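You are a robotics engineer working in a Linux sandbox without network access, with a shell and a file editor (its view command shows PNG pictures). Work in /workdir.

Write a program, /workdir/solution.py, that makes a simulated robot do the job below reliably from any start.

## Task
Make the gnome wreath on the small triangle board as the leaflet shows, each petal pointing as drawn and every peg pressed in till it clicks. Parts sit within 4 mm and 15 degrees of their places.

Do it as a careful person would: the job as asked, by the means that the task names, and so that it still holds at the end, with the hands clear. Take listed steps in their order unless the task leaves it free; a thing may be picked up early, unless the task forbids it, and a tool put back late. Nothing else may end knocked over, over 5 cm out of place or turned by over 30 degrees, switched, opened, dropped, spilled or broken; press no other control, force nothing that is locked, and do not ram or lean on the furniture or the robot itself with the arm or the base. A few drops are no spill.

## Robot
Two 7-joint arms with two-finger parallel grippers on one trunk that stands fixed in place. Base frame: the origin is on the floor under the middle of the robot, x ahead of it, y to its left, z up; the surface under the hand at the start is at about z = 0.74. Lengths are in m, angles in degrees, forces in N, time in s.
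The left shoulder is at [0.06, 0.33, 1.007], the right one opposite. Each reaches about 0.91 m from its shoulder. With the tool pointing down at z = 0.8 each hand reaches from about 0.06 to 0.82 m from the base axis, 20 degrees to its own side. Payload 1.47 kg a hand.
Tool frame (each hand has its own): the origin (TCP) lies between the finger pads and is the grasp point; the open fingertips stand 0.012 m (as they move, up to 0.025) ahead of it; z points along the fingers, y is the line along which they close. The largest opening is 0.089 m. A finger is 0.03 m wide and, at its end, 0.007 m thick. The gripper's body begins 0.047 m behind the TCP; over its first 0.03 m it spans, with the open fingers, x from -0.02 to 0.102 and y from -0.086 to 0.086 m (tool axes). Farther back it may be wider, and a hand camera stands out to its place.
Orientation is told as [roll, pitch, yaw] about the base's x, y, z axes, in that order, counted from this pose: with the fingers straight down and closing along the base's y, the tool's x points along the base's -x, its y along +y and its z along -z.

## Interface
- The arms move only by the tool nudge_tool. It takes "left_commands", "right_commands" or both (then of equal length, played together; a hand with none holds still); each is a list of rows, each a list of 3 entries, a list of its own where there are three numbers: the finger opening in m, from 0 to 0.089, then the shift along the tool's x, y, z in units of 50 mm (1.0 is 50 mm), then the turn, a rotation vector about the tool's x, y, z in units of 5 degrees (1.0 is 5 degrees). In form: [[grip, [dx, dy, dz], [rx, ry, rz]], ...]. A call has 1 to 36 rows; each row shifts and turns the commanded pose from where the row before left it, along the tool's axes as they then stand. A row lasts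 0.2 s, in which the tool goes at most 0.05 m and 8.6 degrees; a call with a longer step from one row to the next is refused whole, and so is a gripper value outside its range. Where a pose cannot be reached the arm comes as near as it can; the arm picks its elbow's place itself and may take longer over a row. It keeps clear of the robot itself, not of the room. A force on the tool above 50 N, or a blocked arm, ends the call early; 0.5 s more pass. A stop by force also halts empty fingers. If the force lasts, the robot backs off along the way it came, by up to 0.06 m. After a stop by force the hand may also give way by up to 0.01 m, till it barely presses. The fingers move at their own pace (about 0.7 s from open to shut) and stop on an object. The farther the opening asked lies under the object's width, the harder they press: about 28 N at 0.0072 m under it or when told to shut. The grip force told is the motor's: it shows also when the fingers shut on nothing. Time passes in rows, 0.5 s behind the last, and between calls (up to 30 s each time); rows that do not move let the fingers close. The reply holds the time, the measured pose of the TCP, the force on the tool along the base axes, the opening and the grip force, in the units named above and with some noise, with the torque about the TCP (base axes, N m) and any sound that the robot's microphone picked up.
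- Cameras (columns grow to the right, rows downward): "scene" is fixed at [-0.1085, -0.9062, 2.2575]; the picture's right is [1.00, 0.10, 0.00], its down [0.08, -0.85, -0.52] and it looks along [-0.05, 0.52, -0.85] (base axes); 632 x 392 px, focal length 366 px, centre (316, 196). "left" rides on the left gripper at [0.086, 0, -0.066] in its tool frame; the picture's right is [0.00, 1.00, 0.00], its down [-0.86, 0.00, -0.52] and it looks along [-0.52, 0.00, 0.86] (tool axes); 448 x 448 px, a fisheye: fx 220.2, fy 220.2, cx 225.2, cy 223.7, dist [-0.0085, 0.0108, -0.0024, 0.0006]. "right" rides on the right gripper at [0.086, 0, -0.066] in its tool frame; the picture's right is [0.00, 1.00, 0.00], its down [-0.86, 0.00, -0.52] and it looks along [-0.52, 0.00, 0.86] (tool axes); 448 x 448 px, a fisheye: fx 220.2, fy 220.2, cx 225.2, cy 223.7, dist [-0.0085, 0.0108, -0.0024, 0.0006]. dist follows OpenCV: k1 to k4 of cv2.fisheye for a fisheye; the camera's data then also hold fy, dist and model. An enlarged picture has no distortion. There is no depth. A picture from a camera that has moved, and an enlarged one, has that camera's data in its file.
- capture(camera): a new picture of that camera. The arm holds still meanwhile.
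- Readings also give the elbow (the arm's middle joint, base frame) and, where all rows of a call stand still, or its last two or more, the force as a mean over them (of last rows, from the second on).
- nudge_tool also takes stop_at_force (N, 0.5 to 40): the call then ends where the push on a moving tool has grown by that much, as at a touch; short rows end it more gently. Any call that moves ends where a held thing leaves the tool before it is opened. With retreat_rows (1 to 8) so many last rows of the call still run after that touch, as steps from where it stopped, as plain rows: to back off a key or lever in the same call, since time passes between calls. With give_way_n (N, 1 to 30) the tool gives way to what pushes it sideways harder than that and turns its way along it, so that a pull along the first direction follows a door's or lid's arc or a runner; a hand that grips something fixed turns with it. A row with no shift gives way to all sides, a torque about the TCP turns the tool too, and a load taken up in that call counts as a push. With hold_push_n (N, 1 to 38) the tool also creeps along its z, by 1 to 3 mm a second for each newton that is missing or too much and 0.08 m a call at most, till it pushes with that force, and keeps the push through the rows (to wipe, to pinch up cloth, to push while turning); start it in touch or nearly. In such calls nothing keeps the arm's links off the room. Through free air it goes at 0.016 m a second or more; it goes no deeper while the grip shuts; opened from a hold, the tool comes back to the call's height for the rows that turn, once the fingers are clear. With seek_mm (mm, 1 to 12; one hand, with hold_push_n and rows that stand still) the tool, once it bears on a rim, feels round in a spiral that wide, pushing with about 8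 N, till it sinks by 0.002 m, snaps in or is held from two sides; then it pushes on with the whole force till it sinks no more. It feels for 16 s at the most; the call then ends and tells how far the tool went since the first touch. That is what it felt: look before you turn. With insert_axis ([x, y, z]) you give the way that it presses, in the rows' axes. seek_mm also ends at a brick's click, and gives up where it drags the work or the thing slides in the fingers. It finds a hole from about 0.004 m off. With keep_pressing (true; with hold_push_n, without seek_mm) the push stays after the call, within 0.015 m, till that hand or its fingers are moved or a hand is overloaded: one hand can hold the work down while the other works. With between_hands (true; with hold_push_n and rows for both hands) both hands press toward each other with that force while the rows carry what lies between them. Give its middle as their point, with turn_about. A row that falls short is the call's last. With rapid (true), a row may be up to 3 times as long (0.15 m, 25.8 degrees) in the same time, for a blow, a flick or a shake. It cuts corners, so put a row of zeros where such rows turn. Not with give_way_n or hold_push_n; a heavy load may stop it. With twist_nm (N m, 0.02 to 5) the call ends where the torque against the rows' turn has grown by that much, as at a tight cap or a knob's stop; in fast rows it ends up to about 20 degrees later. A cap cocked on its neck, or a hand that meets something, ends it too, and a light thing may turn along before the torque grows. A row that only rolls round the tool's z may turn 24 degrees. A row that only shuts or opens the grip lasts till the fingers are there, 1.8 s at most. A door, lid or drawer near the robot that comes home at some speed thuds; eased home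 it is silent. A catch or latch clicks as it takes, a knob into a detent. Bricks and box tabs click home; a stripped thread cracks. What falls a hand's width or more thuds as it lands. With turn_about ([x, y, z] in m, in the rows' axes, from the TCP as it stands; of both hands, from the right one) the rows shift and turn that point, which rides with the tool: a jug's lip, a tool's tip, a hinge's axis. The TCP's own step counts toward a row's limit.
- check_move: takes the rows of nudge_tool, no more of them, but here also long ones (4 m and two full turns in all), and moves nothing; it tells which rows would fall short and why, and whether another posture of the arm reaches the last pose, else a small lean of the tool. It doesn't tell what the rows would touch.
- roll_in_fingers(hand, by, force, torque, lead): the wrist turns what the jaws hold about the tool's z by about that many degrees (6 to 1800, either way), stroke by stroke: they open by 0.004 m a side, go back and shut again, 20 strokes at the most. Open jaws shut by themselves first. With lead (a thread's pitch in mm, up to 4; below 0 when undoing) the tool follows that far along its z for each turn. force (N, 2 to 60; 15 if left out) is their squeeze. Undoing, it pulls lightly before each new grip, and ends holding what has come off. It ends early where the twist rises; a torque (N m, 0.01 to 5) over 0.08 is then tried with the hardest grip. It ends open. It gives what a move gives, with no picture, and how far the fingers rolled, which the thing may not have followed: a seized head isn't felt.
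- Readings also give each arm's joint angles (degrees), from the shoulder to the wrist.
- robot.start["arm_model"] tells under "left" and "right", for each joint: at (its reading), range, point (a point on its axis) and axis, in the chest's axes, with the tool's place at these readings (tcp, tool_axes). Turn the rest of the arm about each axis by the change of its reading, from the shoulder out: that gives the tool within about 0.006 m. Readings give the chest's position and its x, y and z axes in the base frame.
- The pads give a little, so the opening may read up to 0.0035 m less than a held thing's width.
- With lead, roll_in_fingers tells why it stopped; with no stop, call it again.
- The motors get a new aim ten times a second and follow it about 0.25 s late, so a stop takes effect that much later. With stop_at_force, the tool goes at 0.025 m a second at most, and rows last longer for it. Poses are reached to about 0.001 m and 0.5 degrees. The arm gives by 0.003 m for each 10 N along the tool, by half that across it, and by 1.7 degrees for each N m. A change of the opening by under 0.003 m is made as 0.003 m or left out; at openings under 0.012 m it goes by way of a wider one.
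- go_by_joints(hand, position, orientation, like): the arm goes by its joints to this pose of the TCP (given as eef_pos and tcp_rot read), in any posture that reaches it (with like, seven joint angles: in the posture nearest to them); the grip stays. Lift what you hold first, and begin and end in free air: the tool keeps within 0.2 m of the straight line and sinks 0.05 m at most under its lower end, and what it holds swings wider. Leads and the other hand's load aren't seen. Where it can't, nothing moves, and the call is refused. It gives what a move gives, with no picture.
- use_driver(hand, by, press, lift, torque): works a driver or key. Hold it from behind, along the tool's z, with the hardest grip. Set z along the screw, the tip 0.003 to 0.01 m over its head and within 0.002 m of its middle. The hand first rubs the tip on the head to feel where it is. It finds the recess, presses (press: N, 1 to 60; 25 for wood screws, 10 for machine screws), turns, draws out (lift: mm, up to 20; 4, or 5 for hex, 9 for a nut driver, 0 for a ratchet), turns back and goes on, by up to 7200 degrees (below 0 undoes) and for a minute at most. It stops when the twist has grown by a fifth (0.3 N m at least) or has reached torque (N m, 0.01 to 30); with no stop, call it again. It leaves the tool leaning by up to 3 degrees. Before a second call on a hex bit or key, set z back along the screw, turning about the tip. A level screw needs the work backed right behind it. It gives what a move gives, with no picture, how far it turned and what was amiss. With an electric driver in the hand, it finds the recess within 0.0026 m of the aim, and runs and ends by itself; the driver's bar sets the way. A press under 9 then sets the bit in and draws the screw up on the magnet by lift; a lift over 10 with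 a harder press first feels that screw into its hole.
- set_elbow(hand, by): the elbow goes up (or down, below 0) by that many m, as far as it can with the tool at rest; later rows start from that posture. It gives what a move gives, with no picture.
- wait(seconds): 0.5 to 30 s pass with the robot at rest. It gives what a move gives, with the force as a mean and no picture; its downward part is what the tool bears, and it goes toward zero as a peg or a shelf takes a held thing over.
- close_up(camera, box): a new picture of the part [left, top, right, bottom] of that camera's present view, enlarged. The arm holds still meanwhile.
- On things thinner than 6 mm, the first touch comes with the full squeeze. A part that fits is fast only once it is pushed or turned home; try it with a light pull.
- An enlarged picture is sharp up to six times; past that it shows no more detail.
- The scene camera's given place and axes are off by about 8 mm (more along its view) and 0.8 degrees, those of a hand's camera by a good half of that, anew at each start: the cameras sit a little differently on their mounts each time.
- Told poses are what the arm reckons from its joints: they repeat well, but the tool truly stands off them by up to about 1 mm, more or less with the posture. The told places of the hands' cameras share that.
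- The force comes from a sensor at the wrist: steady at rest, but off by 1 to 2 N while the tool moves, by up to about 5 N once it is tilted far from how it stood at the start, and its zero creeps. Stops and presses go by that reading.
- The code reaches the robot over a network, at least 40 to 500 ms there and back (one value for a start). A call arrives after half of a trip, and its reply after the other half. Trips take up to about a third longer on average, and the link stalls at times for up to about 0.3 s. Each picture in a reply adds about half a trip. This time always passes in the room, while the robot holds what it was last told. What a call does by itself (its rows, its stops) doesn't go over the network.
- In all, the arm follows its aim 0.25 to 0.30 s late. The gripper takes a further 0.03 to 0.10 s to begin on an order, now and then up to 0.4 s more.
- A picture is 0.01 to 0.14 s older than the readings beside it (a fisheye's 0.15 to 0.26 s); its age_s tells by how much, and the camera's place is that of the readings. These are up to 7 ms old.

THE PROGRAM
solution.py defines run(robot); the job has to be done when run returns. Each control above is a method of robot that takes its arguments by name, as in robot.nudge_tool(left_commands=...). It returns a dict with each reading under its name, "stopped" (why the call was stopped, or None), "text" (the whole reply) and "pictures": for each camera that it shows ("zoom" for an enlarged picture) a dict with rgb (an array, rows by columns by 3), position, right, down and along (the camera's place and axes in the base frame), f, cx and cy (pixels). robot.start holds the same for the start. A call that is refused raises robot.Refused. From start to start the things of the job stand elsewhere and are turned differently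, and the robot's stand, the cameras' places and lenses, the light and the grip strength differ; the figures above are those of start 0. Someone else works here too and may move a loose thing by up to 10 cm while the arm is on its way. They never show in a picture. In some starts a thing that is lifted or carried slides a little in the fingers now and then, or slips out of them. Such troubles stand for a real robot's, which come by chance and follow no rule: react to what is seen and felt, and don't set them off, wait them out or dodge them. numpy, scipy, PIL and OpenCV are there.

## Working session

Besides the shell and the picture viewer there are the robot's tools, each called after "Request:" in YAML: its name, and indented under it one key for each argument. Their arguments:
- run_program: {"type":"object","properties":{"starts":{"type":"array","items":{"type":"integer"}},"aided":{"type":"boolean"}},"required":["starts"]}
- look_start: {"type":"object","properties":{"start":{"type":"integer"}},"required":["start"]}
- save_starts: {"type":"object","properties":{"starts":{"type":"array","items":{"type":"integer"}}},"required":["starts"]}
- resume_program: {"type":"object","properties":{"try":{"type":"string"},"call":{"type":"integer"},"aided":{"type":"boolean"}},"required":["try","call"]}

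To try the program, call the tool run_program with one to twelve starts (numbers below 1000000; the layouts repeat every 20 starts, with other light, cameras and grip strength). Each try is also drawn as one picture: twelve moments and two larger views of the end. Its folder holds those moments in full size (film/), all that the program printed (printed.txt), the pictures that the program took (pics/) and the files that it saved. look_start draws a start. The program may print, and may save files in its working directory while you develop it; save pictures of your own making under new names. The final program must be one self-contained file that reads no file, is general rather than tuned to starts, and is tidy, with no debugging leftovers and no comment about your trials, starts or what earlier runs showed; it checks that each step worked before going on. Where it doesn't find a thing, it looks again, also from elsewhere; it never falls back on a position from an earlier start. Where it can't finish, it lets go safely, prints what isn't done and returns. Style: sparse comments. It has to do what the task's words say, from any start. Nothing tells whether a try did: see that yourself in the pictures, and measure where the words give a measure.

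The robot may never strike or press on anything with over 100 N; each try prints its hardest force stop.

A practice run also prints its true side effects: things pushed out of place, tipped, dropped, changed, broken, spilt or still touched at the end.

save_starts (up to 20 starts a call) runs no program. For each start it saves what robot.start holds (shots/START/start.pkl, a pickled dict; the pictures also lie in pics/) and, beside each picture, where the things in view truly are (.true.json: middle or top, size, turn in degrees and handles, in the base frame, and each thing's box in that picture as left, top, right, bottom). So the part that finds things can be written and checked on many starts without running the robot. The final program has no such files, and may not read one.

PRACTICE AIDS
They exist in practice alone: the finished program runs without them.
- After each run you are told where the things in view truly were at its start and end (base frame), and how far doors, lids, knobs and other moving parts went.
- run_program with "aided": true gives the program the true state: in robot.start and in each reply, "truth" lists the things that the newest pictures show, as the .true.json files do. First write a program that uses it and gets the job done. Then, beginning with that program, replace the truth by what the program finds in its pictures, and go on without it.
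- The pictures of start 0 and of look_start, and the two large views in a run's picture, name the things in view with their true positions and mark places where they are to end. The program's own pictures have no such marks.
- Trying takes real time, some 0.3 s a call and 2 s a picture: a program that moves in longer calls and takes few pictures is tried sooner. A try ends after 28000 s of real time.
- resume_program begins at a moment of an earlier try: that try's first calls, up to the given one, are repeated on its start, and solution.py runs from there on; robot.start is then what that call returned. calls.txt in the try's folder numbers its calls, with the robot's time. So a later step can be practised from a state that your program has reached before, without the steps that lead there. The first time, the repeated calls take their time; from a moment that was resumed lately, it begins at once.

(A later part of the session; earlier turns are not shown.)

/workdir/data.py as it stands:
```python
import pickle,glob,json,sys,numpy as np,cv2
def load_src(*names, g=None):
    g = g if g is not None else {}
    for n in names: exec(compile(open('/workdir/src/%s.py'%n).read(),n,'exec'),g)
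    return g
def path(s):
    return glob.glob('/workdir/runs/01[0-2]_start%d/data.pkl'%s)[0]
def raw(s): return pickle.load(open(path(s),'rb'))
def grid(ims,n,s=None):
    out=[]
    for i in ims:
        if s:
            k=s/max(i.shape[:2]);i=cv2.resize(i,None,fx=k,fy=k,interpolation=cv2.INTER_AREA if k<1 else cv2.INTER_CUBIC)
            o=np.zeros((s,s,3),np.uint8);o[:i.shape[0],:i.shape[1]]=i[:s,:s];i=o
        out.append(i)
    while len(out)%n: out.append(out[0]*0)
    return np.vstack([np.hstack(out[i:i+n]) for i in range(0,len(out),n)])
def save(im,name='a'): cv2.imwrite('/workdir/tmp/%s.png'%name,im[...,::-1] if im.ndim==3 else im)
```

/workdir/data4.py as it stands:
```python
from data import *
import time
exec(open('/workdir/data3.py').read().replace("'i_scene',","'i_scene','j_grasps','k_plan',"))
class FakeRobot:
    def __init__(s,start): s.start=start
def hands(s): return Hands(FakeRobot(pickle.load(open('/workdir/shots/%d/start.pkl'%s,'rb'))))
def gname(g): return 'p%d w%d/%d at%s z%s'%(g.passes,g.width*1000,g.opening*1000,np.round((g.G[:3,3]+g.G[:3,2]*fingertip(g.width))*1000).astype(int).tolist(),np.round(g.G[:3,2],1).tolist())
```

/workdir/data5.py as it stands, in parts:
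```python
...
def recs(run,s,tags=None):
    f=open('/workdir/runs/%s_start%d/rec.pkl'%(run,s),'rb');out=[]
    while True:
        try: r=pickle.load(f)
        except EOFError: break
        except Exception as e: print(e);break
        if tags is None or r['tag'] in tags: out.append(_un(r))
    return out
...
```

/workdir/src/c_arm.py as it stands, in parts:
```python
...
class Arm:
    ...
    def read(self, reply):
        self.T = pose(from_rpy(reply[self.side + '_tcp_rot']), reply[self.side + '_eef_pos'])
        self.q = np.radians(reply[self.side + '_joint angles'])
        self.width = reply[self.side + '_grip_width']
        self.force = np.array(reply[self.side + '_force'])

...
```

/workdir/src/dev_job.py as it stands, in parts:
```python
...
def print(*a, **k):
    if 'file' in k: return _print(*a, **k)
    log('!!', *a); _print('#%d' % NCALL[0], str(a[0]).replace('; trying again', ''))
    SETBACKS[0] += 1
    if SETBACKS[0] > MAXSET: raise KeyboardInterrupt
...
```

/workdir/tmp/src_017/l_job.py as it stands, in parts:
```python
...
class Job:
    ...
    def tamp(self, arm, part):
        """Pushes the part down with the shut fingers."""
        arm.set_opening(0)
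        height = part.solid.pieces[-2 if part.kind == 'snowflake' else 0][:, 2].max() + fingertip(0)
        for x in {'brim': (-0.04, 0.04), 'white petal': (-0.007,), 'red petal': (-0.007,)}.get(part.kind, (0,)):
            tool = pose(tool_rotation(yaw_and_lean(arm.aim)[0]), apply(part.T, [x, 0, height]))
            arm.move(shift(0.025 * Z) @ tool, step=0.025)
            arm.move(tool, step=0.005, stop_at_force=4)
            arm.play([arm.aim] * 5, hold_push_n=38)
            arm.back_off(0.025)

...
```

```bash
cd /workdir && cat src/k_plan.py; cat src/dev_log.py src/dev_job.py src/dev_special.py; cat t8.py; cat lg.sh lg2.sh; cat ed.py
```

```text
# ---------------------------------------------------------------- planning
# A cost of one is a small drawback; an infinite cost rules a choice out.

PASS_COST = 4.0
MEETING = np.array([0.42, 0.0, 0.97])
HOVER = shift(0.1 * Z)


def cheapest(options, rate, limit=np.inf):
    """The best of some (least cost, option) pairs under the limit, given a slow rating of what else each costs."""
    best = limit, None
    for least, option in sorted(options, key=lambda pair: pair[0]):
        if least >= best[0]:
            break
        extra, choice = rate(option, best[0] - least)
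        if least + extra < best[0]:
            best = least + extra, choice
    return best


def sparse(points, middle):
    """All the points close to the middle, and ever fewer farther out."""
    chance = np.random.default_rng(0).random(len(points))
    return points[chance * ((points - middle) ** 2).sum(1) ** 1.5 < 0.055 ** 3]


def crowding(tool, widths, points, least=-4):
    """The cost of how close the hand comes to the points."""
    gap = min(gripper(width).distance(apply(inv(tool), points)).min() for width in widths) / MM
    return np.inf if gap < least else 0.6 * max(4 - gap, 0) + 2 * max(0.5 - gap, 0)


def tilt(tool):
    return angle(tool[:3, 2], -Z)


def clash(kind, given, width, taken):
    """The cost of how close two hands on one part come. Balls are too small for two."""
    if kind in BALLS or angle(given.G[:3, 2], taken.G[:3, 2]) < 65 * DEG:
        return np.inf
    holding, opened = (sparse(apply(given.G, gripper(w).skin), SOLIDS[kind].middle) for w in (width, given.width + 10 * MM))
    shut = 0.6 * taken.width
    return max(crowding(taken.G, [taken.opening, shut], holding, least=0.5), crowding(taken.G, [shut], opened, least=0))


@lru_cache(maxsize=None)
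def usual_clash(kind, first, second):
    given, taken = GRASPS[kind][first], GRASPS[kind][second]
    return min(clash(kind, given, 0.7 * given.width, taken._replace(G=spin @ taken.G)) for spin in spins(kind))


def starting_anew(grasp):
    """The cost of setting the part down and picking it up again."""
    return 13 + tilt(grasp.G) / (45 * DEG)


class Planner:
    """Plans for a part of this kind that is to fill the place, or with no place only to be moved."""

    def __init__(self, hands, scene, kind, place=None, failures=()):
        self.hands, self.scene, self.kind, self.failures = hands, scene, kind, failures
        self.seat = None if place is None else scene.board @ place
        self.onward = lru_cache(maxsize=None)(self.cost_onward)

    @cached_property
    def around_seat(self):
        return self.surroundings(self.seat[:3, 3])

    def surroundings(self, middle, without=None):
        table = np.mgrid[-0.25:0.25:0.004, -0.25:0.25:0.004, 0:1].reshape(3, -1).T + [*middle[:2], self.scene.table]
        skins = [apply(T, solid.skin) for solid, T in self.scene.things(middle, 0.2, without)]
        return sparse(np.vstack([table] + skins), middle)

    def seating(self, arm, grasp):
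        """The cost of pressing the part in from this grasp, and the tool's pose for it."""
        if grasp.passes or tilt(self.seat @ grasp.G) > 62 * DEG:
            return np.inf, None

        def rate(tool, limit):
            cost = crowding(tool, (grasp.width, grasp.width + 9 * MM), self.around_seat, least=-1)
            if cost < limit:
                cost += max(arm.strain(tool), arm.strain(HOVER @ tool))
            return cost + self.failures.count(arm) ** 2, tool

        return cheapest([((tilt(self.seat @ grasp.G) / (30 * DEG)) ** 2 + 0.5 * (k > 0), self.seat @ spin @ grasp.G)
                         for k, spin in enumerate(spins(self.kind))], rate)

    def cost_onward(self, arm, index, passes=2):
        """What follows once the arm has this grasp costs so much more than its least count of hand-overs."""
        if self.seat is None:
            return 0
        grasps = GRASPS[self.kind]

        def rate(taken, limit):
            cost = self.onward(arm.other, taken, passes - 1)
            return cost + (usual_clash(self.kind, index, taken) if cost < limit else 0), None

        options = [(PASS_COST * (1 + taken.passes) + taken.cost, k) for k, taken in enumerate(grasps) if taken.passes < passes]
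        limit = min(self.seating(arm, grasps[index])[0], starting_anew(grasps[index]))
        return cheapest([] if self.kind in BALLS else options, rate, limit)[0] - PASS_COST * grasps[index].passes

    def seat_is_free(self):
        return any(self.onward(arm, k, 0) < 10 for k, grasp in enumerate(GRASPS[self.kind]) if not grasp.passes for arm in self.hands)

    def rank(self, part, parts):
        """Loose parts go first, above all from the wreath's room, unless racked ones hem them in."""
        if part.state == 'racked':
            return 0
        racked = [(other.kind, other.T) for other in parts if other.state == 'racked']
        if self.scene.gap_to(part, self.scene.wreath()) < 0.02:
            return -20 - 2 * part.examined
        return (6 if racked and self.scene.gap_to(part, racked) < 0.03 else -14) - 2 * part.examined

    def choices(self, part):
        """All grasps of the part with their least costs; those that failed before cost more."""
        for index, grasp in enumerate(GRASPS[self.kind]):
            for spin in spins(self.kind):
                G = spin @ grasp.G
                doubt = sum(2.5 * np.exp(-np.abs(G - miss).sum()) + 0.5 * (G[:3, 2] @ miss[:3, 2] > 0.9) for miss in part.misses)
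                yield grasp.cost + doubt + PASS_COST * grasp.passes, index, grasp._replace(G=G)

    def pick(self, parts):
        """The best part to take, with the arm, the grasp and the tool's pose."""
        options, around = [], {}
        for part in parts:
            rank = self.rank(part, parts)
            for cost, index, grasp in self.choices(part):
                for skew, extra in SKEWS[:1] if self.kind in BALLS else SKEWS:
                    tool = part.T @ grasp.G @ skew
                    for arm in self.hands if tilt(tool) < 62 * DEG else []:
                        across_body = max(-arm.sign * part.middle[1], 0)
                        options.append((rank + cost + extra + (tilt(tool) / (35 * DEG)) ** 2 + across_body * (5 + 30 * across_body),
                                        (part, arm, index, grasp, tool)))

        def rate(option, limit):
            part, arm, index, grasp, tool = option
            if part not in around:
                way, catches = self.scene.way_out(part)
                around[part] = self.surroundings(part.middle, part), 5.0 * catches + 2 * (way[2] < 1)
            points, cost = around[part]
            cost += crowding(tool, (grasp.width, grasp.opening), points)
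            if cost < limit:
                cost += min(0.02 * (gripper(grasp.opening).distance(apply(inv(tool), self.scene.clutter)) < 0).sum(), 3)
                cost += max(arm.strain(tool), arm.strain(tool @ shift(-0.07 * Z)))
            if cost < limit:
                cost += self.onward(arm, index)
            return cost, (part, arm, grasp, tool)

        return cheapest(options, rate)

    def free_spot(self, arm):
        """A tool pose at the table's height, clear of all things and of the places to be filled."""
        scene = self.scene
        things = [(BOARD, scene.board)] + scene.leaflet + [(part.solid, part.T) for part in scene.parts if part is not arm.part]
        things += [(SOLIDS[kind], T) for kind, T in scene.wreath()]
        taken = cKDTree(np.vstack([scene.clutter] + [apply(T, solid.skin) for solid, T in things])[:, :2])
        spots = [(0.23, y) for y in np.arange(-0.45, 0.46, 0.03)] + [(x, y) for x in (-0.115, 0.115) for y in (0.07, 0.1, 0.13)]
        R = tool_rotation(arm.sign * 90 * DEG)
        if self.kind in BALLS:
            lowering = between(-R @ arm.grasp.G[2, :3], -Z)
            R = rot(unit(lowering) * np.clip(np.linalg.norm(lowering) - 55 * DEG, 0, 35 * DEG)) @ R
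        tools = [pose(R, apply(scene.kit, [x, y, TABLE]) + 0.025 * Z) for x, y in spots]
        return cheapest([(100 * max(0.1 - taken.query(tool[:2, 3])[0], 0), tool) for tool in tools],
                        lambda tool, limit: (arm.strain(HOVER @ tool), tool))[1]

    def meeting(self, giver, given, taken):
        """The cost and the part's pose at which both arms hold it with ease."""
        apart = unit(given.G[:3, 2] - taken.G[:3, 2]) * giver.sign
        along = unit(np.cross(apart, np.cross(given.G[:3, 2] + taken.G[:3, 2] + 1e-3 * given.G[:3, 0], apart)))
        level = np.array([np.cross(apart, along), -apart, -along])

        def rate(T, limit):
            cost = giver.strain(T @ given.G)
            for back in (0, 0.15):
                cost += giver.other.strain(T @ taken.G @ shift(-back * Z)) / 2 if cost < limit else 0
            return cost, T

        poses = [pose(rot(Z * yaw * DEG) @ rot(Y * pitch * DEG) @ level, MEETING) @ shift(-SOLIDS[self.kind].middle)
                 for pitch in range(0, 360, 30) for yaw in (0, -25, 25)]
        return cheapest([(sum((tilt(T @ grasp.G) / (90 * DEG)) ** 4 / 2 for grasp in (given, taken)) + 0.3 * (k % 3 > 0), T)
                         for k, T in enumerate(poses)], rate)

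    def hand_over(self, giver, limit):
        """The other arm's best grasp of the part that the giver holds, and the part's pose for it."""
        def rate(option, limit):
            index, grasp = option
            cost = clash(self.kind, giver.grasp, giver.width, grasp)
            if cost < limit:
                cost += self.onward(giver.other, index)
            if cost >= limit:
                return np.inf, None
            strain, T = self.meeting(giver, giver.grasp, grasp)
            return cost + strain, (grasp, T)

        return cheapest([(PASS_COST + cost, (index, grasp)) for cost, index, grasp in self.choices(giver.part)], rate, limit)[1]


import pickle, time
LOG = open('log.txt', 'w')
def log(*a):
    print(*a, file=LOG, flush=True)
_call = Hands.call
NCALL = [0]
def _logged(self, control, **k):
    t0 = time.time()
    r = _call(self, control, **k)
    NCALL[0] += 1
    side = k.get('hand') or k.get('camera') or ('left' if 'left_commands' in k else 'right')
    extra = {a: v for a, v in r.items() if not any(a.endswith(e) for e in ('_eef_pos', '_tcp_rot', '_force', '_torque', '_grip_width', '_joint angles', '_elbow', 'mean force')) and a not in ('text', 't', 'pictures', 'truth', 'chest position', 'chest axes', 'stopped') and 'allow' not in a}
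    opts = {a: v for a, v in k.items() if not a.endswith('commands') and a not in ('hand', 'camera', 'position', 'orientation', 'like')}
    if control == 'check_move':
        log('   #%d check' % NCALL[0], side[0], r['text'][:300].replace('\n', ' | '))
    elif control == 'close_up':
        log('   #%d pic' % NCALL[0], side[0], '%.1fs' % (time.time() - t0))
    else:
        log('   #%d' % NCALL[0], r.get('t'), control[:5], side[0], len(k.get(side + '_commands', [])), opts or '', r.get(side + '_eef_pos'), r.get(side + '_tcp_rot'), 'F', r.get(side + '_force'), 'w', r.get(side + '_grip_width'),
            'q', [int(v) for v in r.get(side + '_joint angles', [])], 'e', r.get(side + '_elbow', [0] * 3)[2], extra or '', 'STOP ' + str(r['stopped']) if r.get('stopped') else '', 'SHORT' if 'out of reach' in r['text'] else '', '%.1fs' % (time.time() - t0))
    return r
Hands.call = _logged
def dump(name, obj):
    def plain(o):
        if isinstance(o, View):
            return dict(view=True, rgb=o.rgb, f=o.f, cx=o.centre[0] + .5, cy=o.centre[1] + .5, side=o.side, tool=o.tool, mount=inv(o.tool) @ o.T, hands=o.hands, cast=o.cast)
        if isinstance(o, dict): return {k: plain(v) for k, v in o.items()}
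        if isinstance(o, (list, tuple)): return [plain(v) for v in o]
        return o
    pickle.dump(plain(obj), open(name + '.pkl', 'wb'))


import traceback
REC = open('rec.pkl', 'wb')
def rec(tag, **k):
    def plain(o):
        if isinstance(o, View):
            return dict(view=True, png=cv2.imencode('.png', o.rgb)[1], f=o.f, cx=o.centre[0] + .5, cy=o.centre[1] + .5, side=o.side, tool=o.tool, mount=inv(o.tool) @ o.T, hands=o.hands, cast=o.cast)
        if isinstance(o, Part): return dict(kind=o.kind, T=o.T, state=o.state)
        if isinstance(o, Scene): return dict(kit=o.kit, board=o.board, parts=plain(o.parts), leaflet=[(s.corners, T) for s, T in o.leaflet], clutter=o.clutter)
        if isinstance(o, Grasp): return o._asdict()
        if isinstance(o, dict): return {k: plain(v) for k, v in o.items()}
        if isinstance(o, (list, tuple)): return [plain(v) for v in o]
        return o
    pickle.dump(dict(tag=tag, call=NCALL[0], **plain(k)), REC); REC.flush()
def gname(g): return 'p%d w%d/%d at%s z%s' % (g.passes, g.width*1000, g.opening*1000, np.round((g.G[:3,3]+g.G[:3,2]*fingertip(g.width))*1000).astype(int).tolist(), np.round(g.G[:3,2],1).tolist())
def delta(A, B, at=0 * Z):
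    return '%s mm %s deg' % (np.round((apply(B, at) - apply(A, at)) / MM, 1).tolist(), np.round(rotvec(B[:3, :3] @ A[:3, :3].T) / DEG).astype(int).tolist())
SEEN = []
_look = Arm.look
def look(self, *a):
    v = _look(self, *a); SEEN.append(v); del SEEN[:-60]; return v
Arm.look = look
LASTFIT = [None]
_track = track
def track(*a, **k):
    LASTFIT[0] = _track(*a, **k); return LASTFIT[0]
_print = print
def print(*a, **k):
    if 'file' in k: return _print(*a, **k)
    log('!!', *a); _print('#%d' % NCALL[0], str(a[0]).replace('; trying again', ''))
    SETBACKS[0] += 1
    if SETBACKS[0] > MAXSET: raise KeyboardInterrupt
SETBACKS = [0]; MAXSET = 14
def hook(name, before=None, after=None):
    f = getattr(Job, name)
    def g(self, *a, **k):
        state = before(self, *a, **k) if before else None
        try:
            return f(self, *a, **k)
        finally:
            if after: after(self, state, *a, **k)
    setattr(Job, name, g)
hook('take_stock', None, lambda j, s, views: (rec('stock', views=views, scene=j.scene), log('STOCK', sum(p.state == 'racked' for p in j.scene.parts), len(j.scene.parts), j.scene.wanting(), j.scene.board[:3, 3].round(4), [(k, q.round(2).tolist()) for k, q in j.doubts[:3]])))
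hook('fill', lambda j, kind, place: log('=== FILL', kind, (place[:3, 3] / MM).round().tolist()))
hook('examine', lambda j, p: p.T, lambda j, T, p: (rec('examine', views=SEEN[-5:], part=p, before=T, scene=j.scene), log('EXAMINE', p.kind, p.middle.round(3), p.examined, delta(T, p.T))))
hook('look_for', lambda j, *a: len(j.scene.parts), lambda j, n, kind, spot, *a: (rec('lookfor', views=SEEN[-5:], kind=kind, spot=spot, scene=j.scene), log('LOOKFOR', kind, spot.round(3), len(j.scene.parts) - n)))
hook('pick', lambda j, p, arm, g, G: log('PICK', p.kind, p.state, p.middle.round(3), arm.side, gname(g), 'tilt %d skew %d' % (tilt(p.T @ G) / DEG, angle(G[:3, 2], g.G[:3, 2]) / DEG)))
hook('last_look', lambda j, arm, p: p.T, lambda j, T, arm, p: (rec('last', views=SEEN[-1:], part=p, before=T, scene=j.scene), log('LAST %.2f' % LASTFIT[0].score, delta(T, LASTFIT[0].T))))
_fih = fit_in_hand
def fit_in_hand(part, grasp, width, views):
    fit = _fih(part, grasp, width, views)
    rec('inspect', views=views, kind=part.kind, grasp=grasp, fit=fit.T, width=width)
    log('INSPECT %.2f w%.1f' % (fit.score, width / MM), delta(inv(grasp.G), fit.T))
    return fit
hook('drag', lambda j, p: log('DRAG', p.kind, p.middle.round(3)))
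hook('set_down', lambda j, arm: log('SETDOWN', arm.side, arm.part.kind))
hook('tamp', lambda j, p: log('TAMP', p.kind))
hook('hand_over', lambda j, giver, g, T: log('HANDOVER from', giver.side, gname(g), 'tilts %d %d' % (tilt(T @ giver.grasp.G) / DEG, tilt(T @ g.G) / DEG)))
hook('locate_board', lambda j, *a: j.scene.board, lambda j, T, arm, place: (rec('board', views=SEEN[-1:], before=T, scene=j.scene, place=place, held=arm.T @ inv(arm.grasp.G)), log('BOARD %.2f' % LASTFIT[0].score, delta(T, j.scene.board))))
hook('press', lambda j, arm, place, tool: log('PRESS', arm.side, 'tilt %d' % (tilt(tool) / DEG), 'goal', tool[:3, 3].round(4)))
def final_look(j):
    views = j.circle(apply(j.scene.board, [0, -0.05, 0]), 0.2)
    rec('final', views=views, scene=j.scene)
_wind = Job.wind_up
def wind_up(j):
    if not any(a.part for a in j.hands): final_look(j)
    _wind(j)
Job.wind_up = wind_up
_run = run
def run(robot):
    try:
        _run(robot)
    except KeyboardInterrupt:
        _print('too many setbacks')
    except Exception:
        log(traceback.format_exc()); _print(traceback.format_exc()[-500:])


STEPS = [STEPS[2], STEPS[3], (STEPS[5][0], STEPS[5][1][:1]), (STEPS[6][0], STEPS[6][1][:2]), STEPS[7], STEPS[8]]
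exec(open('data5.py').read())
s_=open('src/l_job.py').read();exec(s_[:s_.index('class Job')])
ims=[];sc=[]
for rs in sys.argv[2:]:
    run,s=rs.split('/');s=int(s)
    for i,r in enumerate(recs(run,s,['inspect'])):
        g=dict(r['grasp']);g.setdefault('firm',True);g=Grasp(**g);t=time.time();w=r.get('width',.75*g.width)
        f=fit_in_hand(Part(r['kind'],np.eye(4),'held'),g,w,r['views']);d=inv(r['fit'])@f.T;sc.append(f.score)
        if np.linalg.norm(d[:3,3])>2.5*MM or np.linalg.norm(rotvec(d)[:2 if r['kind'] in BALLS else 3])>5*DEG or f.score<.55:
            print(len(ims)//3,rs,i,r['kind'][:4],'w%d'%(g.width*1000),'%.2f'%f.score,'vs old',delta(r['fit'],f.T).replace(' ',''),'vs exp',delta(inv(g.G),f.T).replace(' ',''),'%.0fs'%(time.time()-t))
            sol=SOLIDS[r['kind']].squashed(inv(f.T),np.clip((w-2*MM)/g.width,.58,1))
            ims+=[draw(v,[(sol,f.T)],2,crop=sol.radius+.015) for v in r['views']]
print(np.percentile(sc,[5,25,50,75]).round(2))
if ims: cv2.imwrite('tmp/%s.png'%sys.argv[1],grid(ims,9,200)[...,::-1])
#!/bin/bash
# usage: lg.sh run start [from to]  : events, or calls in a range
f=/workdir/runs/$1_start$2/log.txt
if [ -z "$3" ]; then grep -v "^   #" $f | cut -c1-170
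else awk -v a=$3 -v b=$4 '/^   #/{n=substr($1,2)+0} n>=a&&n<=b' $f | grep -v " pic " | sed -e 's/nudge //' -e 's/^   //' -e 's/, /,/g' -e "s/'//g" -e 's/ [0-9.]*s$//' | cut -c1-${W:-260}; fi
#!/bin/bash
# compact calls: lg2.sh run start from to
W=400 ./lg.sh $1 $2 $3 $4 | sed -e "s/insert_axis: \[[^]]*\]//" -e 's/ e [0-9.]* */ /' -e 's/the [a-z]* tool went since the first touch/went/' -e 's/stop_at_force: /sf/' -e 's/hold_push_n: /push/' -e 's/seek_mm: /seek/' -e 's/hand out of reach,approached as far as the arm can/OOR/' -e 's/\[0\.\([0-9]\)/[.\1/g' -e 's/,0\.\([0-9]\)/,.\1/g' -e 's/-0\./-./g' -e 's/w 0\./w./' | { if [ -z "$Q" ]; then sed -e 's/q \[[^]]*\]//'; else cat; fi; } | cut -c1-${C:-190}
def sub(p,*pairs):
    p='/workdir/src/%s.py'%p;s=open(p).read()
    for a,b in zip(pairs[::2],pairs[1::2]):
        if isinstance(a,tuple): i=s.index(a[0]);j=s.index(a[1],i) if a[1] else len(s);s=s[:i]+b+s[j:]
        else:
            assert s.count(a)==1,(p,a,s.count(a));s=s.replace(a,b)
    open(p,'w').write(s)
```

View /workdir/tmp/a.png

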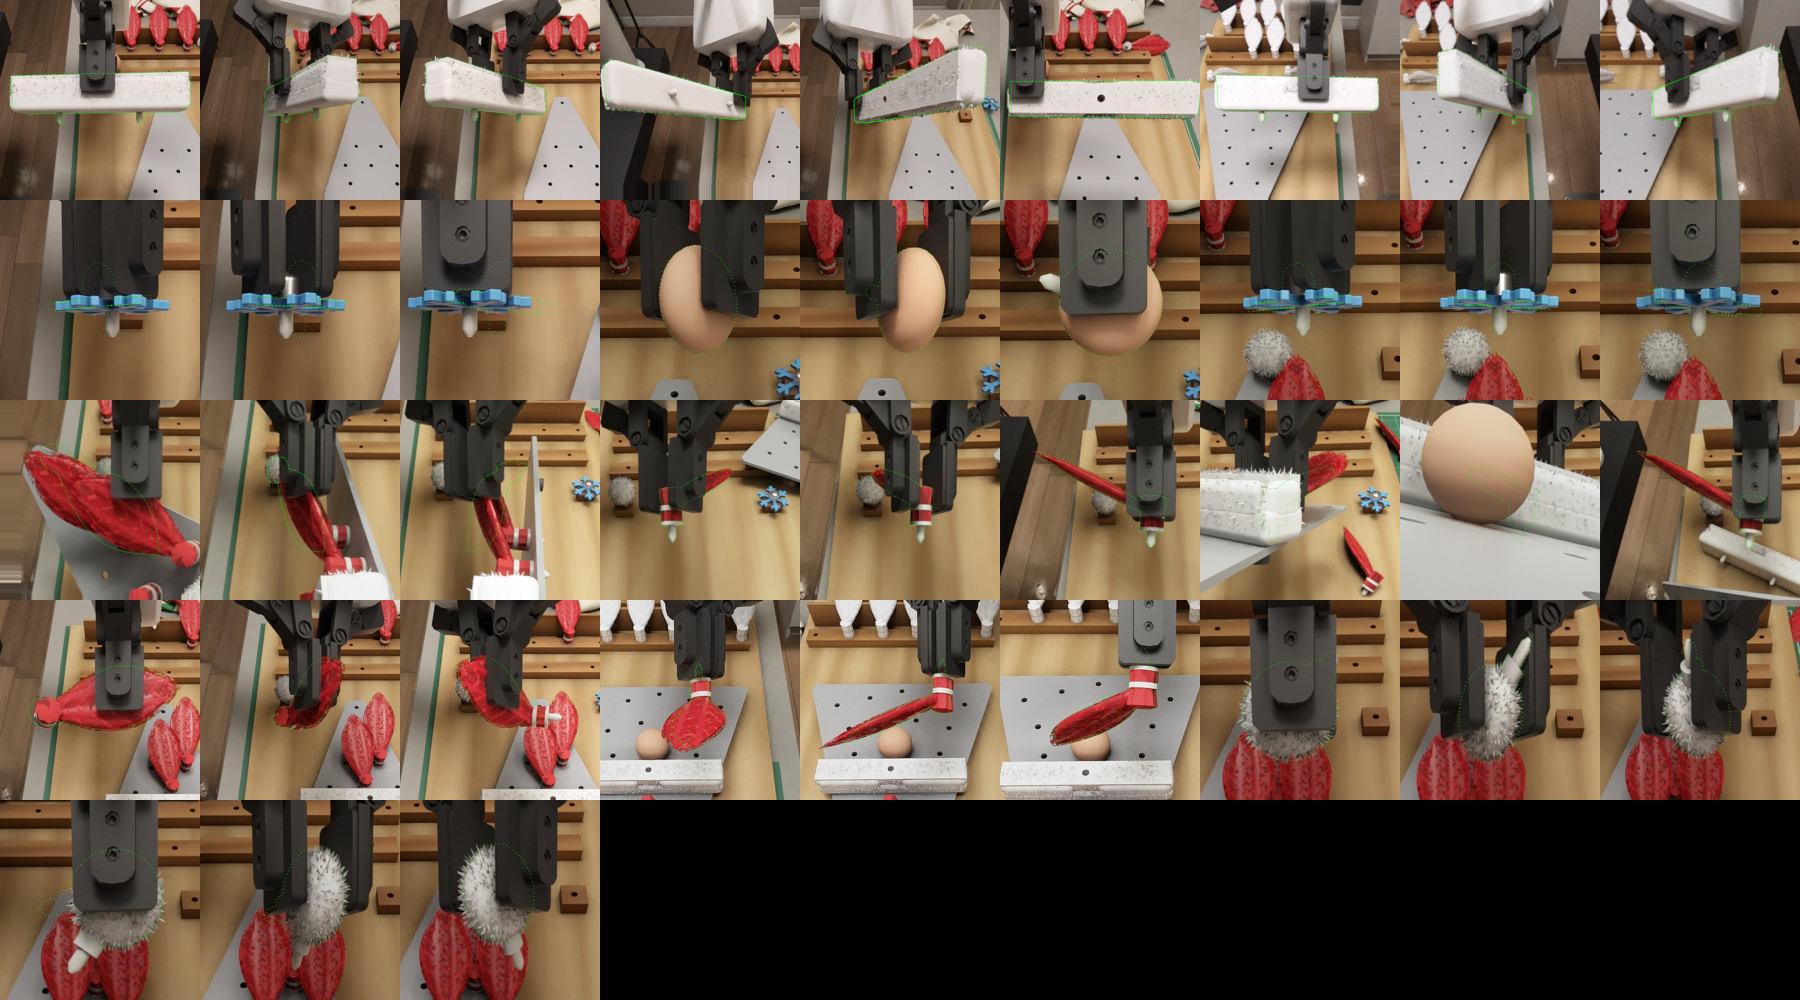

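View /workdir/tmp/b.png

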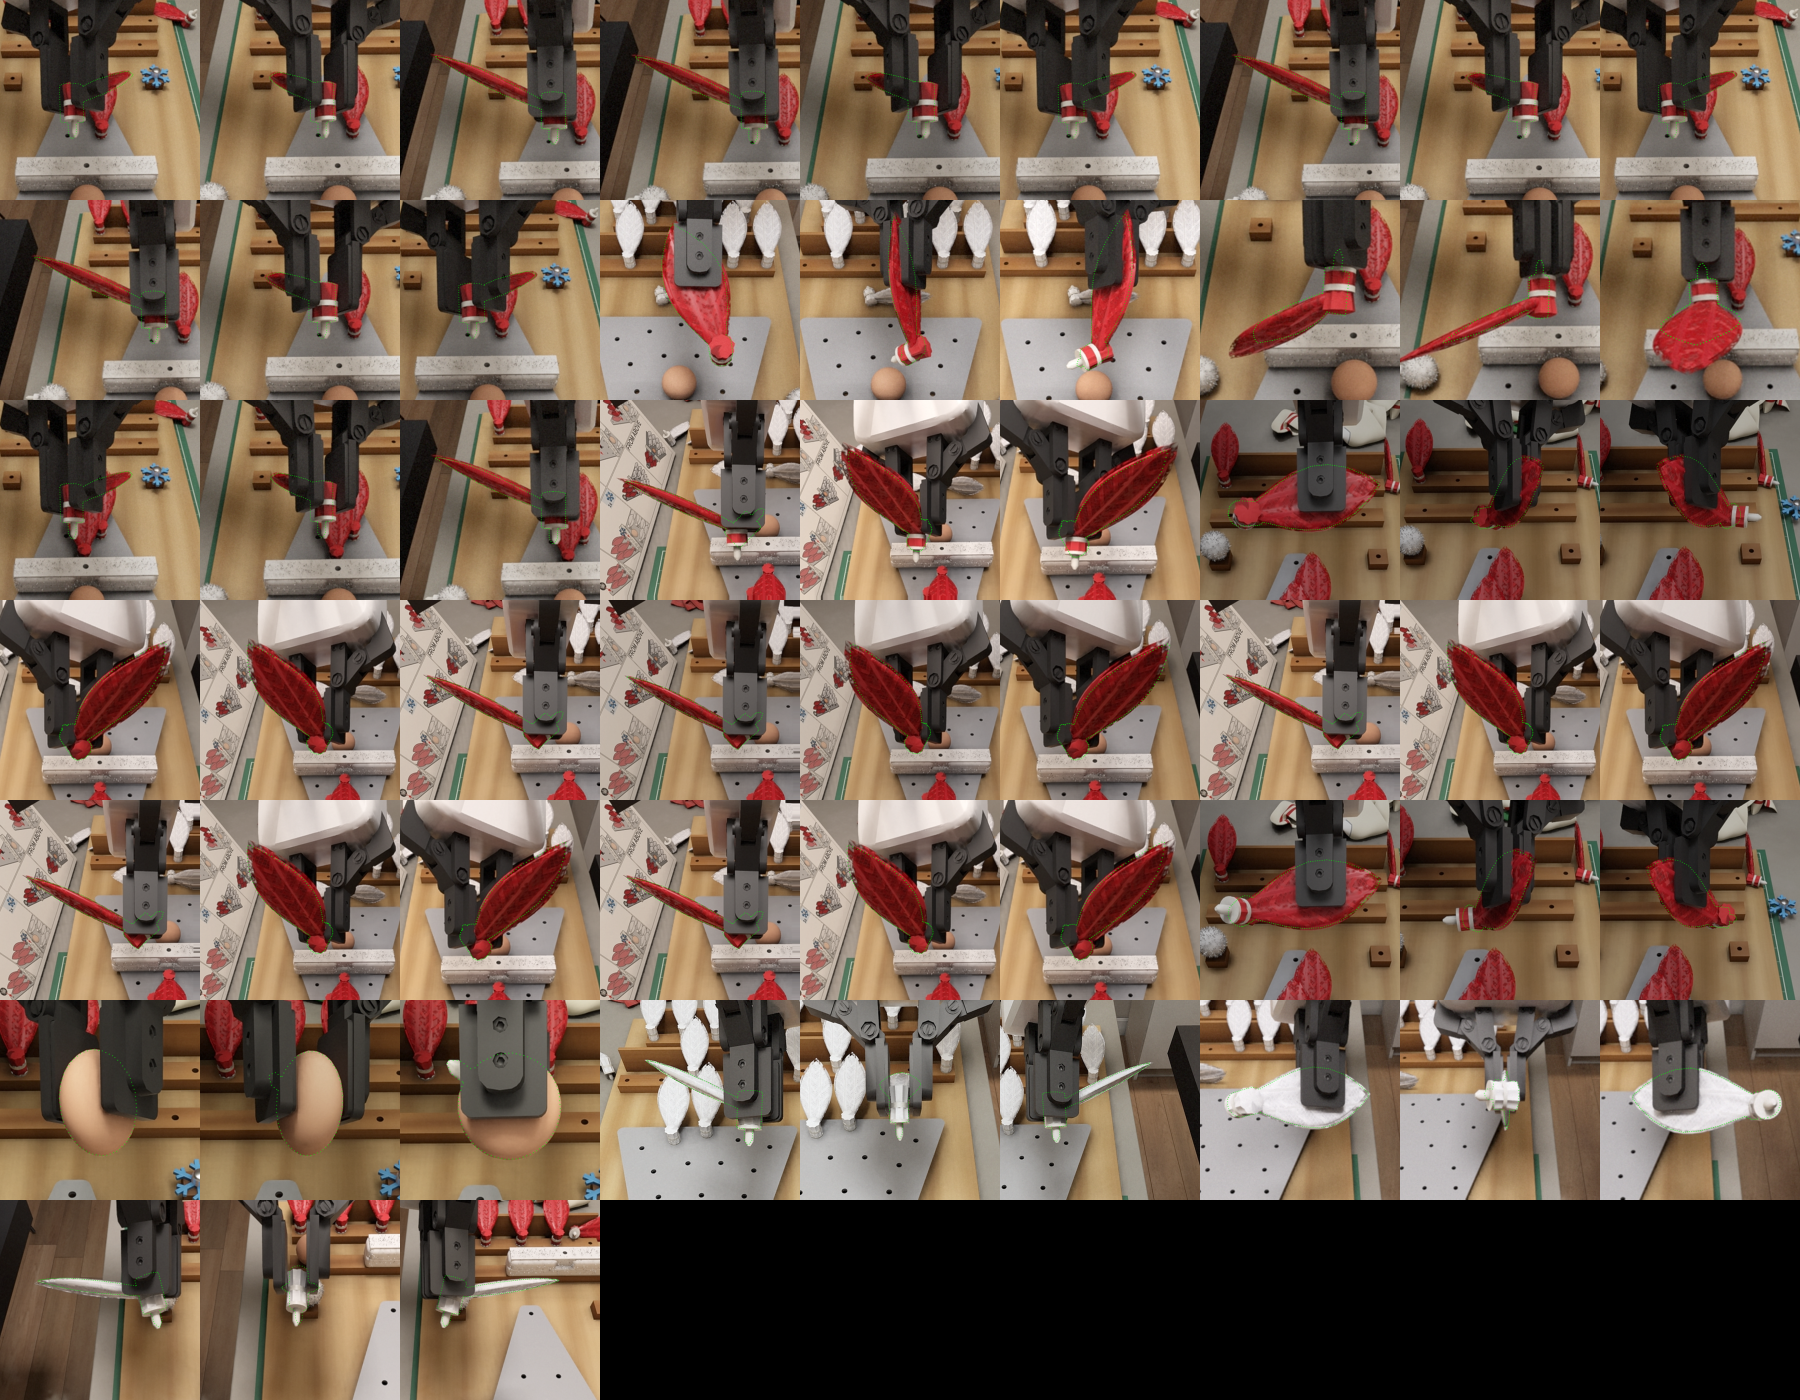

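```bash
cd /workdir && cat data5.py; cat src/g_scan.py src/h_setup.py; ls runs | tail -30
```

```text
exec(open('/workdir/data4.py').read())
def _un(o):
    if isinstance(o,dict):
        if o.get('view') is True:
            o=dict(o); o['rgb']=cv2.imdecode(o['png'],-1); return V(o)
        return {k:_un(v) for k,v in o.items()}
    if isinstance(o,list): return [_un(v) for v in o]
    return o
def recs(run,s,tags=None):
    f=open('/workdir/runs/%s_start%d/rec.pkl'%(run,s),'rb');out=[]
    while True:
        try: r=pickle.load(f)
        except EOFError: break
        except Exception as e: print(e);break
        if tags is None or r['tag'] in tags: out.append(_un(r))
    return out
def scene_of(d):
    s=Scene(d['kit']);s.board=d['board'];s.clutter=d['clutter']
    s.leaflet=[(Solid(c/MM),T) for c,T in d['leaflet']]
    s.parts=[Part(p['kind'],p['T'],p['state']) for p in d['parts']]
    return s
def delta(A, B, at=0 * Z):
    return '%s mm %s deg' % (np.round((apply(B, at) - apply(A, at)) / MM, 1).tolist(), np.round(rotvec(B[:3, :3] @ A[:3, :3].T) / DEG).astype(int).tolist())


# ---------------------------------------------------------------- finding things

def edge_map(view, level, cell, low, high):
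    """The picture's edge directions as laid on a level plane, and that map's corner."""
    height = view.eye[2] - level
    low = np.maximum(np.minimum(low, view.eye[:2] + 1.5 * (low - view.eye[:2])), view.eye[:2] - height)
    high = np.minimum(np.maximum(high, view.eye[:2] + 1.5 * (high - view.eye[:2])), view.eye[:2] + height)
    if np.any(high - low < 10 * cell):
        return None
    spots = np.dstack(np.meshgrid(np.arange(low[0], high[0], cell), np.arange(low[1], high[1], cell), [level]))
    soft = cv2.GaussianBlur(view.tones, (0, 0), 1.3 * cell * view.f / height)
    flat = view.sample(soft @ np.float32([[1, 0], [0, 1.2], [0, 1.2]]), spots)
    slopes = np.dstack([cv2.Sobel(flat, -1, 1, 0), cv2.Sobel(flat, -1, 0, 1)]) / np.float32(8 * cell / MM)
    size = np.linalg.norm(slopes, axis=-1) + 1e-6
    peak = cv2.dilate(size, np.ones((5, 5), np.uint8))
    seen = view.holds(view.project(spots), 2) & (np.linalg.norm(spots - view.eye, axis=-1) < 1.42 * height)
    slopes *= (seen * (size / peak) ** 1.2 / np.hypot(size, 0.02))[..., None]
    return slopes, np.dstack([(slopes ** 2).sum(-1), seen]).astype(np.float32), low


def edge_cloud(views, low, high, table, cell):
    """Points in space where the pictures agree on an edge: a sweep of level planes."""
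    maps = [(view.eye, edge_map(view, table, cell, low, high)) for view in views]
    size = np.ceil((high - low) / cell).astype(int)
    best, heights = np.zeros((2, size[1], size[0]), np.float32)
    for z in table + np.arange(-1.5, 85, 1.5) * MM:
        total, tally = np.zeros((size[1], size[0], 4), np.float32), np.zeros((size[1], size[0], 2), np.float32)
        for eye, (slopes, counts, corner) in (entry for entry in maps if entry[1]):
            scale = (eye[2] - table) / (eye[2] - z)
            offset = (eye[:2] + scale * (low - eye[:2]) - corner) / cell
            first = np.clip(-offset / scale, 0, size).astype(int)
            last = np.clip((counts.shape[1::-1] - offset) / scale, 0, size).astype(int)
            if np.all(last > first):
                M = np.c_[scale * np.eye(2), offset + scale * first]
                for source, target in ((slopes, total), (counts, tally)):
                    target[first[1]:last[1], first[0]:last[0]] += cv2.warpAffine(
                        source, M, (last - first).tolist(), flags=cv2.INTER_LINEAR | cv2.WARP_INVERSE_MAP)
        pairs = tally[..., 1] * (tally[..., 1] - 1)
        agreement = cv2.GaussianBlur((np.einsum('ijk,ijk->ij', total, total) - tally[..., 0]) / (pairs + 4), (0, 0), 0.8)
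        heights[agreement > best] = z
        best = np.maximum(best, agreement)
    rows, cols = np.nonzero((best > 0.17) & (best > 0.87 * cv2.dilate(best, np.ones((3, 3), np.uint8))))
    return np.c_[low[0] + cell * cols, low[1] + cell * rows, heights[rows, cols]]


def clumps(points, gap, least):
    """The groups of at least so many points that hang together, the largest first."""
    pairs = cKDTree(points).query_pairs(gap, output_type='ndarray')
    links = coo_matrix((np.ones(len(pairs)), pairs.T), shape=(len(points),) * 2)
    labels = connected_components(links, directed=False)[1]
    counts = np.bincount(labels)
    return [points[labels == k] for k in np.argsort(-counts) if counts[k] >= least]


@lru_cache(maxsize=None)
def outlines(solid):
    """The solid's silhouette from every side, padded to one length, with weights."""
    sides = directions(250)
    found = [solid.outline(solid.middle + 0.25 * side, solid.radius / 10)[0] - solid.middle for side in sides]
    count = max(map(len, found))
    return (sides, np.array([np.resize(points, (count, 3)) for points in found]),
            np.array([np.arange(count) < len(points) for points in found]))


def guesses(solid, cloud, clump, table, starts=500):
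    """Poses whose silhouettes from above lie along the cloud, at the clump; the best first."""
    cell, chance = 2 * MM, np.random.default_rng(len(cloud))
    low = cloud.min(0) - 0.02
    grid = np.full(np.ceil((cloud.max(0) + 0.02 - low) / cell).astype(int), -1)
    grid[tuple(((cloud - low) / cell).astype(int).T)] = np.arange(len(cloud))
    nearest = grid[tuple(ndimage.distance_transform_edt(grid < 0, return_distances=False, return_indices=True))]
    sides, shapes, valid = outlines(solid)
    seeds = clump[chance.integers(len(clump), size=60)]
    seeds = np.array([cloud[np.linalg.norm(cloud - seed, axis=1) < solid.radius].mean(0) for seed in seeds])
    p = seeds[chance.integers(60, size=starts)] + chance.normal(0, 4 * MM, (starts, 3))
    R = Rotation.from_quat(chance.normal(size=(starts, 4))).as_matrix()
    for k, soft in enumerate(np.geomspace(8 * MM, 1.8 * MM, 18)):
        side = (R[:, 2] @ sides.T).argmax(1)
        points = shapes[side] @ R.transpose(0, 2, 1) + p[:, None]
        cells = np.clip(((points - low) / cell).astype(int), 0, np.array(grid.shape) - 1)
        pull = cloud[nearest[cells[..., 0], cells[..., 1], cells[..., 2]]] - points
        match = valid[side] / (1 + (pull ** 2).sum(-1) / soft ** 2)
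        sunk = np.maximum(table - (points[..., 2]).min(1), 0)
        merit = (match - 0.45 * valid[side]).sum(1) - sunk / MM
        weights = (match ** 2 / (match ** 2).sum(1, keepdims=True))[..., None]
        centre = (weights * points).sum(1)
        arms = points - centre[:, None]
        spread = (weights * arms).transpose(0, 2, 1) @ arms
        inertia = np.trace(spread, axis1=1, axis2=2)[:, None, None] * np.eye(3) - spread + 1e-6 * np.eye(3)
        turn = np.linalg.solve(inertia, (weights * np.cross(arms, pull)).sum(1)[..., None])[..., 0]
        step = Rotation.from_rotvec(1.5 * turn).as_matrix()
        R, p = step @ R, (step @ (p - centre)[..., None])[..., 0] + centre + 1.5 * (weights * pull).sum(1)
        keep = np.argsort(-merit)[:len(p) // 2 if k in (3, 7) else len(p)]
        R, p = R[keep], p[keep]
    return [pose(r, middle - r @ solid.middle) for r, middle in zip(R, p)]


def alike(solid, A, B, tolerance):
    """Whether the solid fills much the same space at both poses."""
    probes = np.vstack([piece[[0, len(piece) // 2, -1]] for piece in solid.pieces])
    return solid.distance(apply(inv(B) @ A, probes)).max() < tolerance


def colour_share(kind, T, views, screens):
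    """How much of what the pictures show at this pose has the part's colour."""
    points = apply(T, SOLIDS[kind].skin[::5])
    votes = [[False]]
    for view in views:
        seen = points[in_sight(view, points, screens)]
        if len(seen):
            votes.append(has_colour(kind, view.tones_at(seen)))
    return np.concatenate(votes).mean()


def beside_colour(kind, cloud, views):
    """The cloud's points that most pictures show next to the part's colour."""
    votes, counts = np.zeros((2, len(cloud)))
    for view in views if len(cloud) else []:
        size = 2 * int(2.5 * MM * view.f / (view.eye[2] - cloud[0, 2]) + 0.5) + 1
        mask = cv2.medianBlur(has_colour(kind, view.tones).astype(np.uint8), 3)
        seen = view.holds(view.project(cloud))
        if seen.any():
            votes[seen] += view.sample(cv2.dilate(mask, np.ones((size, size), np.uint8)), cloud[seen, None])[:, 0]
            counts[seen] += 1
    return cloud[votes > 0.6 * counts]


def from_above(views, point):
    return [view for view in views if angle(view.eye - point, Z) < 42 * DEG and view.holds(view.project(point), 10)]


def distinct(solid, poses, count):
    chosen = []
    for T in poses:
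        if len(chosen) < count and not any(alike(solid, T, other, 4 * MM) for other in chosen):
            chosen.append(T)
    return chosen


# ---------------------------------------------------------------- getting one's bearings

def holes_seen(view, board):
    return dark_dots(view, 6.5 * MM * view.f / np.linalg.norm(view.eye - board[:3, 3]))


def find_board(hands):
    """The board's rough pose, from the pattern of its holes."""
    for x, y in ((0.45, 0), (0.45, 0.18), (0.45, -0.18), (0.6, 0), (0.35, 0.1), (0.35, -0.1)):
        arm = hands.left if y >= 0 else hands.right
        guess = shift([x, y, TABLE_HEIGHT - TABLE])
        arm.other.park()
        arm.move(arm.facing(guess[:3, 3], arm.sign * 90 * DEG, 0.38, 20 * DEG), rest=2)
        view = arm.look(guess[:3, 3], 0.25)
        dots = holes_seen(view, guess)
        if len(dots) >= 10:
            board, count = max((match_pattern(view.on_level(dots, guess[2, 3] + rise), HOLES, 4 * MM)
                                for rise in (0, -0.015, 0.015)), key=lambda match: match[1])
            if count >= 12:
                return board
    raise Setback("the board isn't in sight")


def slanted_views(arm, target):
    away = heading(arm.bearing(target))
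    views = []
    for turn, lean in ((20, 0 * Z), (110, 25 * away), (110, -25 * away), (200, 30 * np.cross(away, Z))):
        arm.move(arm.facing(target, arm.bearing(target) + arm.sign * turn * DEG, 0.24, 15 * DEG, lean * DEG), rest=2)
        views.append(arm.look(target, 0.16))
    return views


def scan_side(arm, kit):
    """Pictures straight down over this arm's half of the table."""
    side = arm.sign * np.sign(kit[1, 1])
    views = []
    for lane, x in enumerate((0.21, 0.09, -0.03, -0.15)):
        eyes = [apply(kit, [x + 0.025 * (-1) ** k, side * (0.06 * (1 - lane % 2) + 0.12 * k), 0.29]) for k in range(5)]
        views += arm.fly_over(eyes[::-1] if lane % 2 else eyes)
    return views


def calibrate(arm, views, board):
    """Fits the camera's seat on the hand and its tint; returns the board's pose as this arm sees it."""
    dots = [holes_seen(view, board) for view in views]

    def level(x):
        return pose(rot(Z * x[9]), x[6:9])

    def misses(x, pairs):
        for view in views:
            view.set_mount(CAMERA_MOUNT @ twist(x))
        errors = [(view.project(apply(level(x), holes)) - pixels).ravel() for view, holes, pixels in pairs]
        return np.concatenate(errors + [x[:3] / 0.02, x[3:6] / 0.05])

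    x = np.r_[np.zeros(6), board[:3, 3], rotvec(board)[2]]
    for tolerance in (18, 10, 4, 2):
        pairs = []
        for view, pixels in zip(views, dots):
            miss, nearest = cKDTree(view.on_level(pixels, x[8])).query(apply(level(x), HOLES))
            pairs.append((view, HOLES[miss < tolerance * MM], pixels[nearest[miss < tolerance * MM]]))
        x = least_squares(misses, x, loss='soft_l1', f_scale=0.3, x_scale=1e-3, args=(pairs,)).x
        misses(x, pairs)
    if sum(len(holes) for _, holes, _ in pairs) < 40:
        raise Setback("too few of the board's holes are seen")
    arm.mount, arm.cast = CAMERA_MOUNT @ twist(x), colour_cast(views[:4], level(x))
    for view in views:
        view.cast = arm.cast
    return level(x)
014_start13
014_start15
014_start17
014_start18
014_start19
014_start2
014_start4
014_start6
014_start9
015_start1
015_start10
015_start13
015_start15
015_start18
015_start19
015_start2
015_start4
015_start9
016_start0
016_start1
016_start19
016_start4
017_start0
017_start1
017_start10
017_start12
017_start18
017_start4
018_start10
018_start19
```

```bash
cd /workdir && export OMP_NUM_THREADS=1 OPENBLAS_NUM_THREADS=1 && cat data4.py | head -60; cat > t9.py <<'E'
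exec(open('data5.py').read())
s_=open('src/l_job.py').read();exec(s_[:s_.index('class Job')])
import glob
for d in sorted(glob.glob('runs/01[5-8]_start*')):
    run,s=d[5:].split('_start');s=int(s)
    try: rs=recs(run,s,['inspect'])
    except Exception as e: continue
    print(run,s,[(i,r['kind'][:4],round(r.get('width',0)*1000,1)) for i,r in enumerate(rs) if r['kind'] in('snowflake','pompom','nose')])
E
timeout 500 python t9.py
```

```text
from data import *
import time
exec(open('/workdir/data3.py').read().replace("'i_scene',","'i_scene','j_grasps','k_plan',"))
class FakeRobot:
    def __init__(s,start): s.start=start
def hands(s): return Hands(FakeRobot(pickle.load(open('/workdir/shots/%d/start.pkl'%s,'rb'))))
def gname(g): return 'p%d w%d/%d at%s z%s'%(g.passes,g.width*1000,g.opening*1000,np.round((g.G[:3,3]+g.G[:3,2]*fingertip(g.width))*1000).astype(int).tolist(),np.round(g.G[:3,2],1).tolist())
016 0 []
016 1 []
016 19 []
016 4 []
017 0 [(1, 'nose', 24.3)]
017 1 [(2, 'nose', 24.5), (3, 'nose', 24.5), (4, 'nose', 24.5), (5, 'nose', 24.5), (6, 'nose', 24.7), (19, 'pomp', 20.4)]
017 10 [(1, 'nose', 23.5), (2, 'nose', 24.5)]
017 12 [(1, 'nose', 24.5)]
017 18 [(1, 'nose', 24.8)]
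017 4 [(1, 'nose', 24.8), (5, 'pomp', 20.8), (6, 'pomp', 20.8), (7, 'pomp', 20.8), (8, 'pomp', 20.8), (9, 'pomp', 20.8), (10, 'pomp', 21.2), (11, 'pomp', 21.2), (12, 'pomp', 20.4), (13, 'pomp', 21.2), (14, 'pomp', 20.8), (15, 'pomp', 21.2), (16, 'snow', 13.7)]
018 10 [(1, 'nose', 23.3), (2, 'nose', 24.0), (3, 'nose', 24.7), (7, 'pomp', 19.9), (8, 'snow', 13.7)]
018 19 [(6, 'nose', 24.8), (12, 'pomp', 21.1), (13, 'snow', 13.6)]
```

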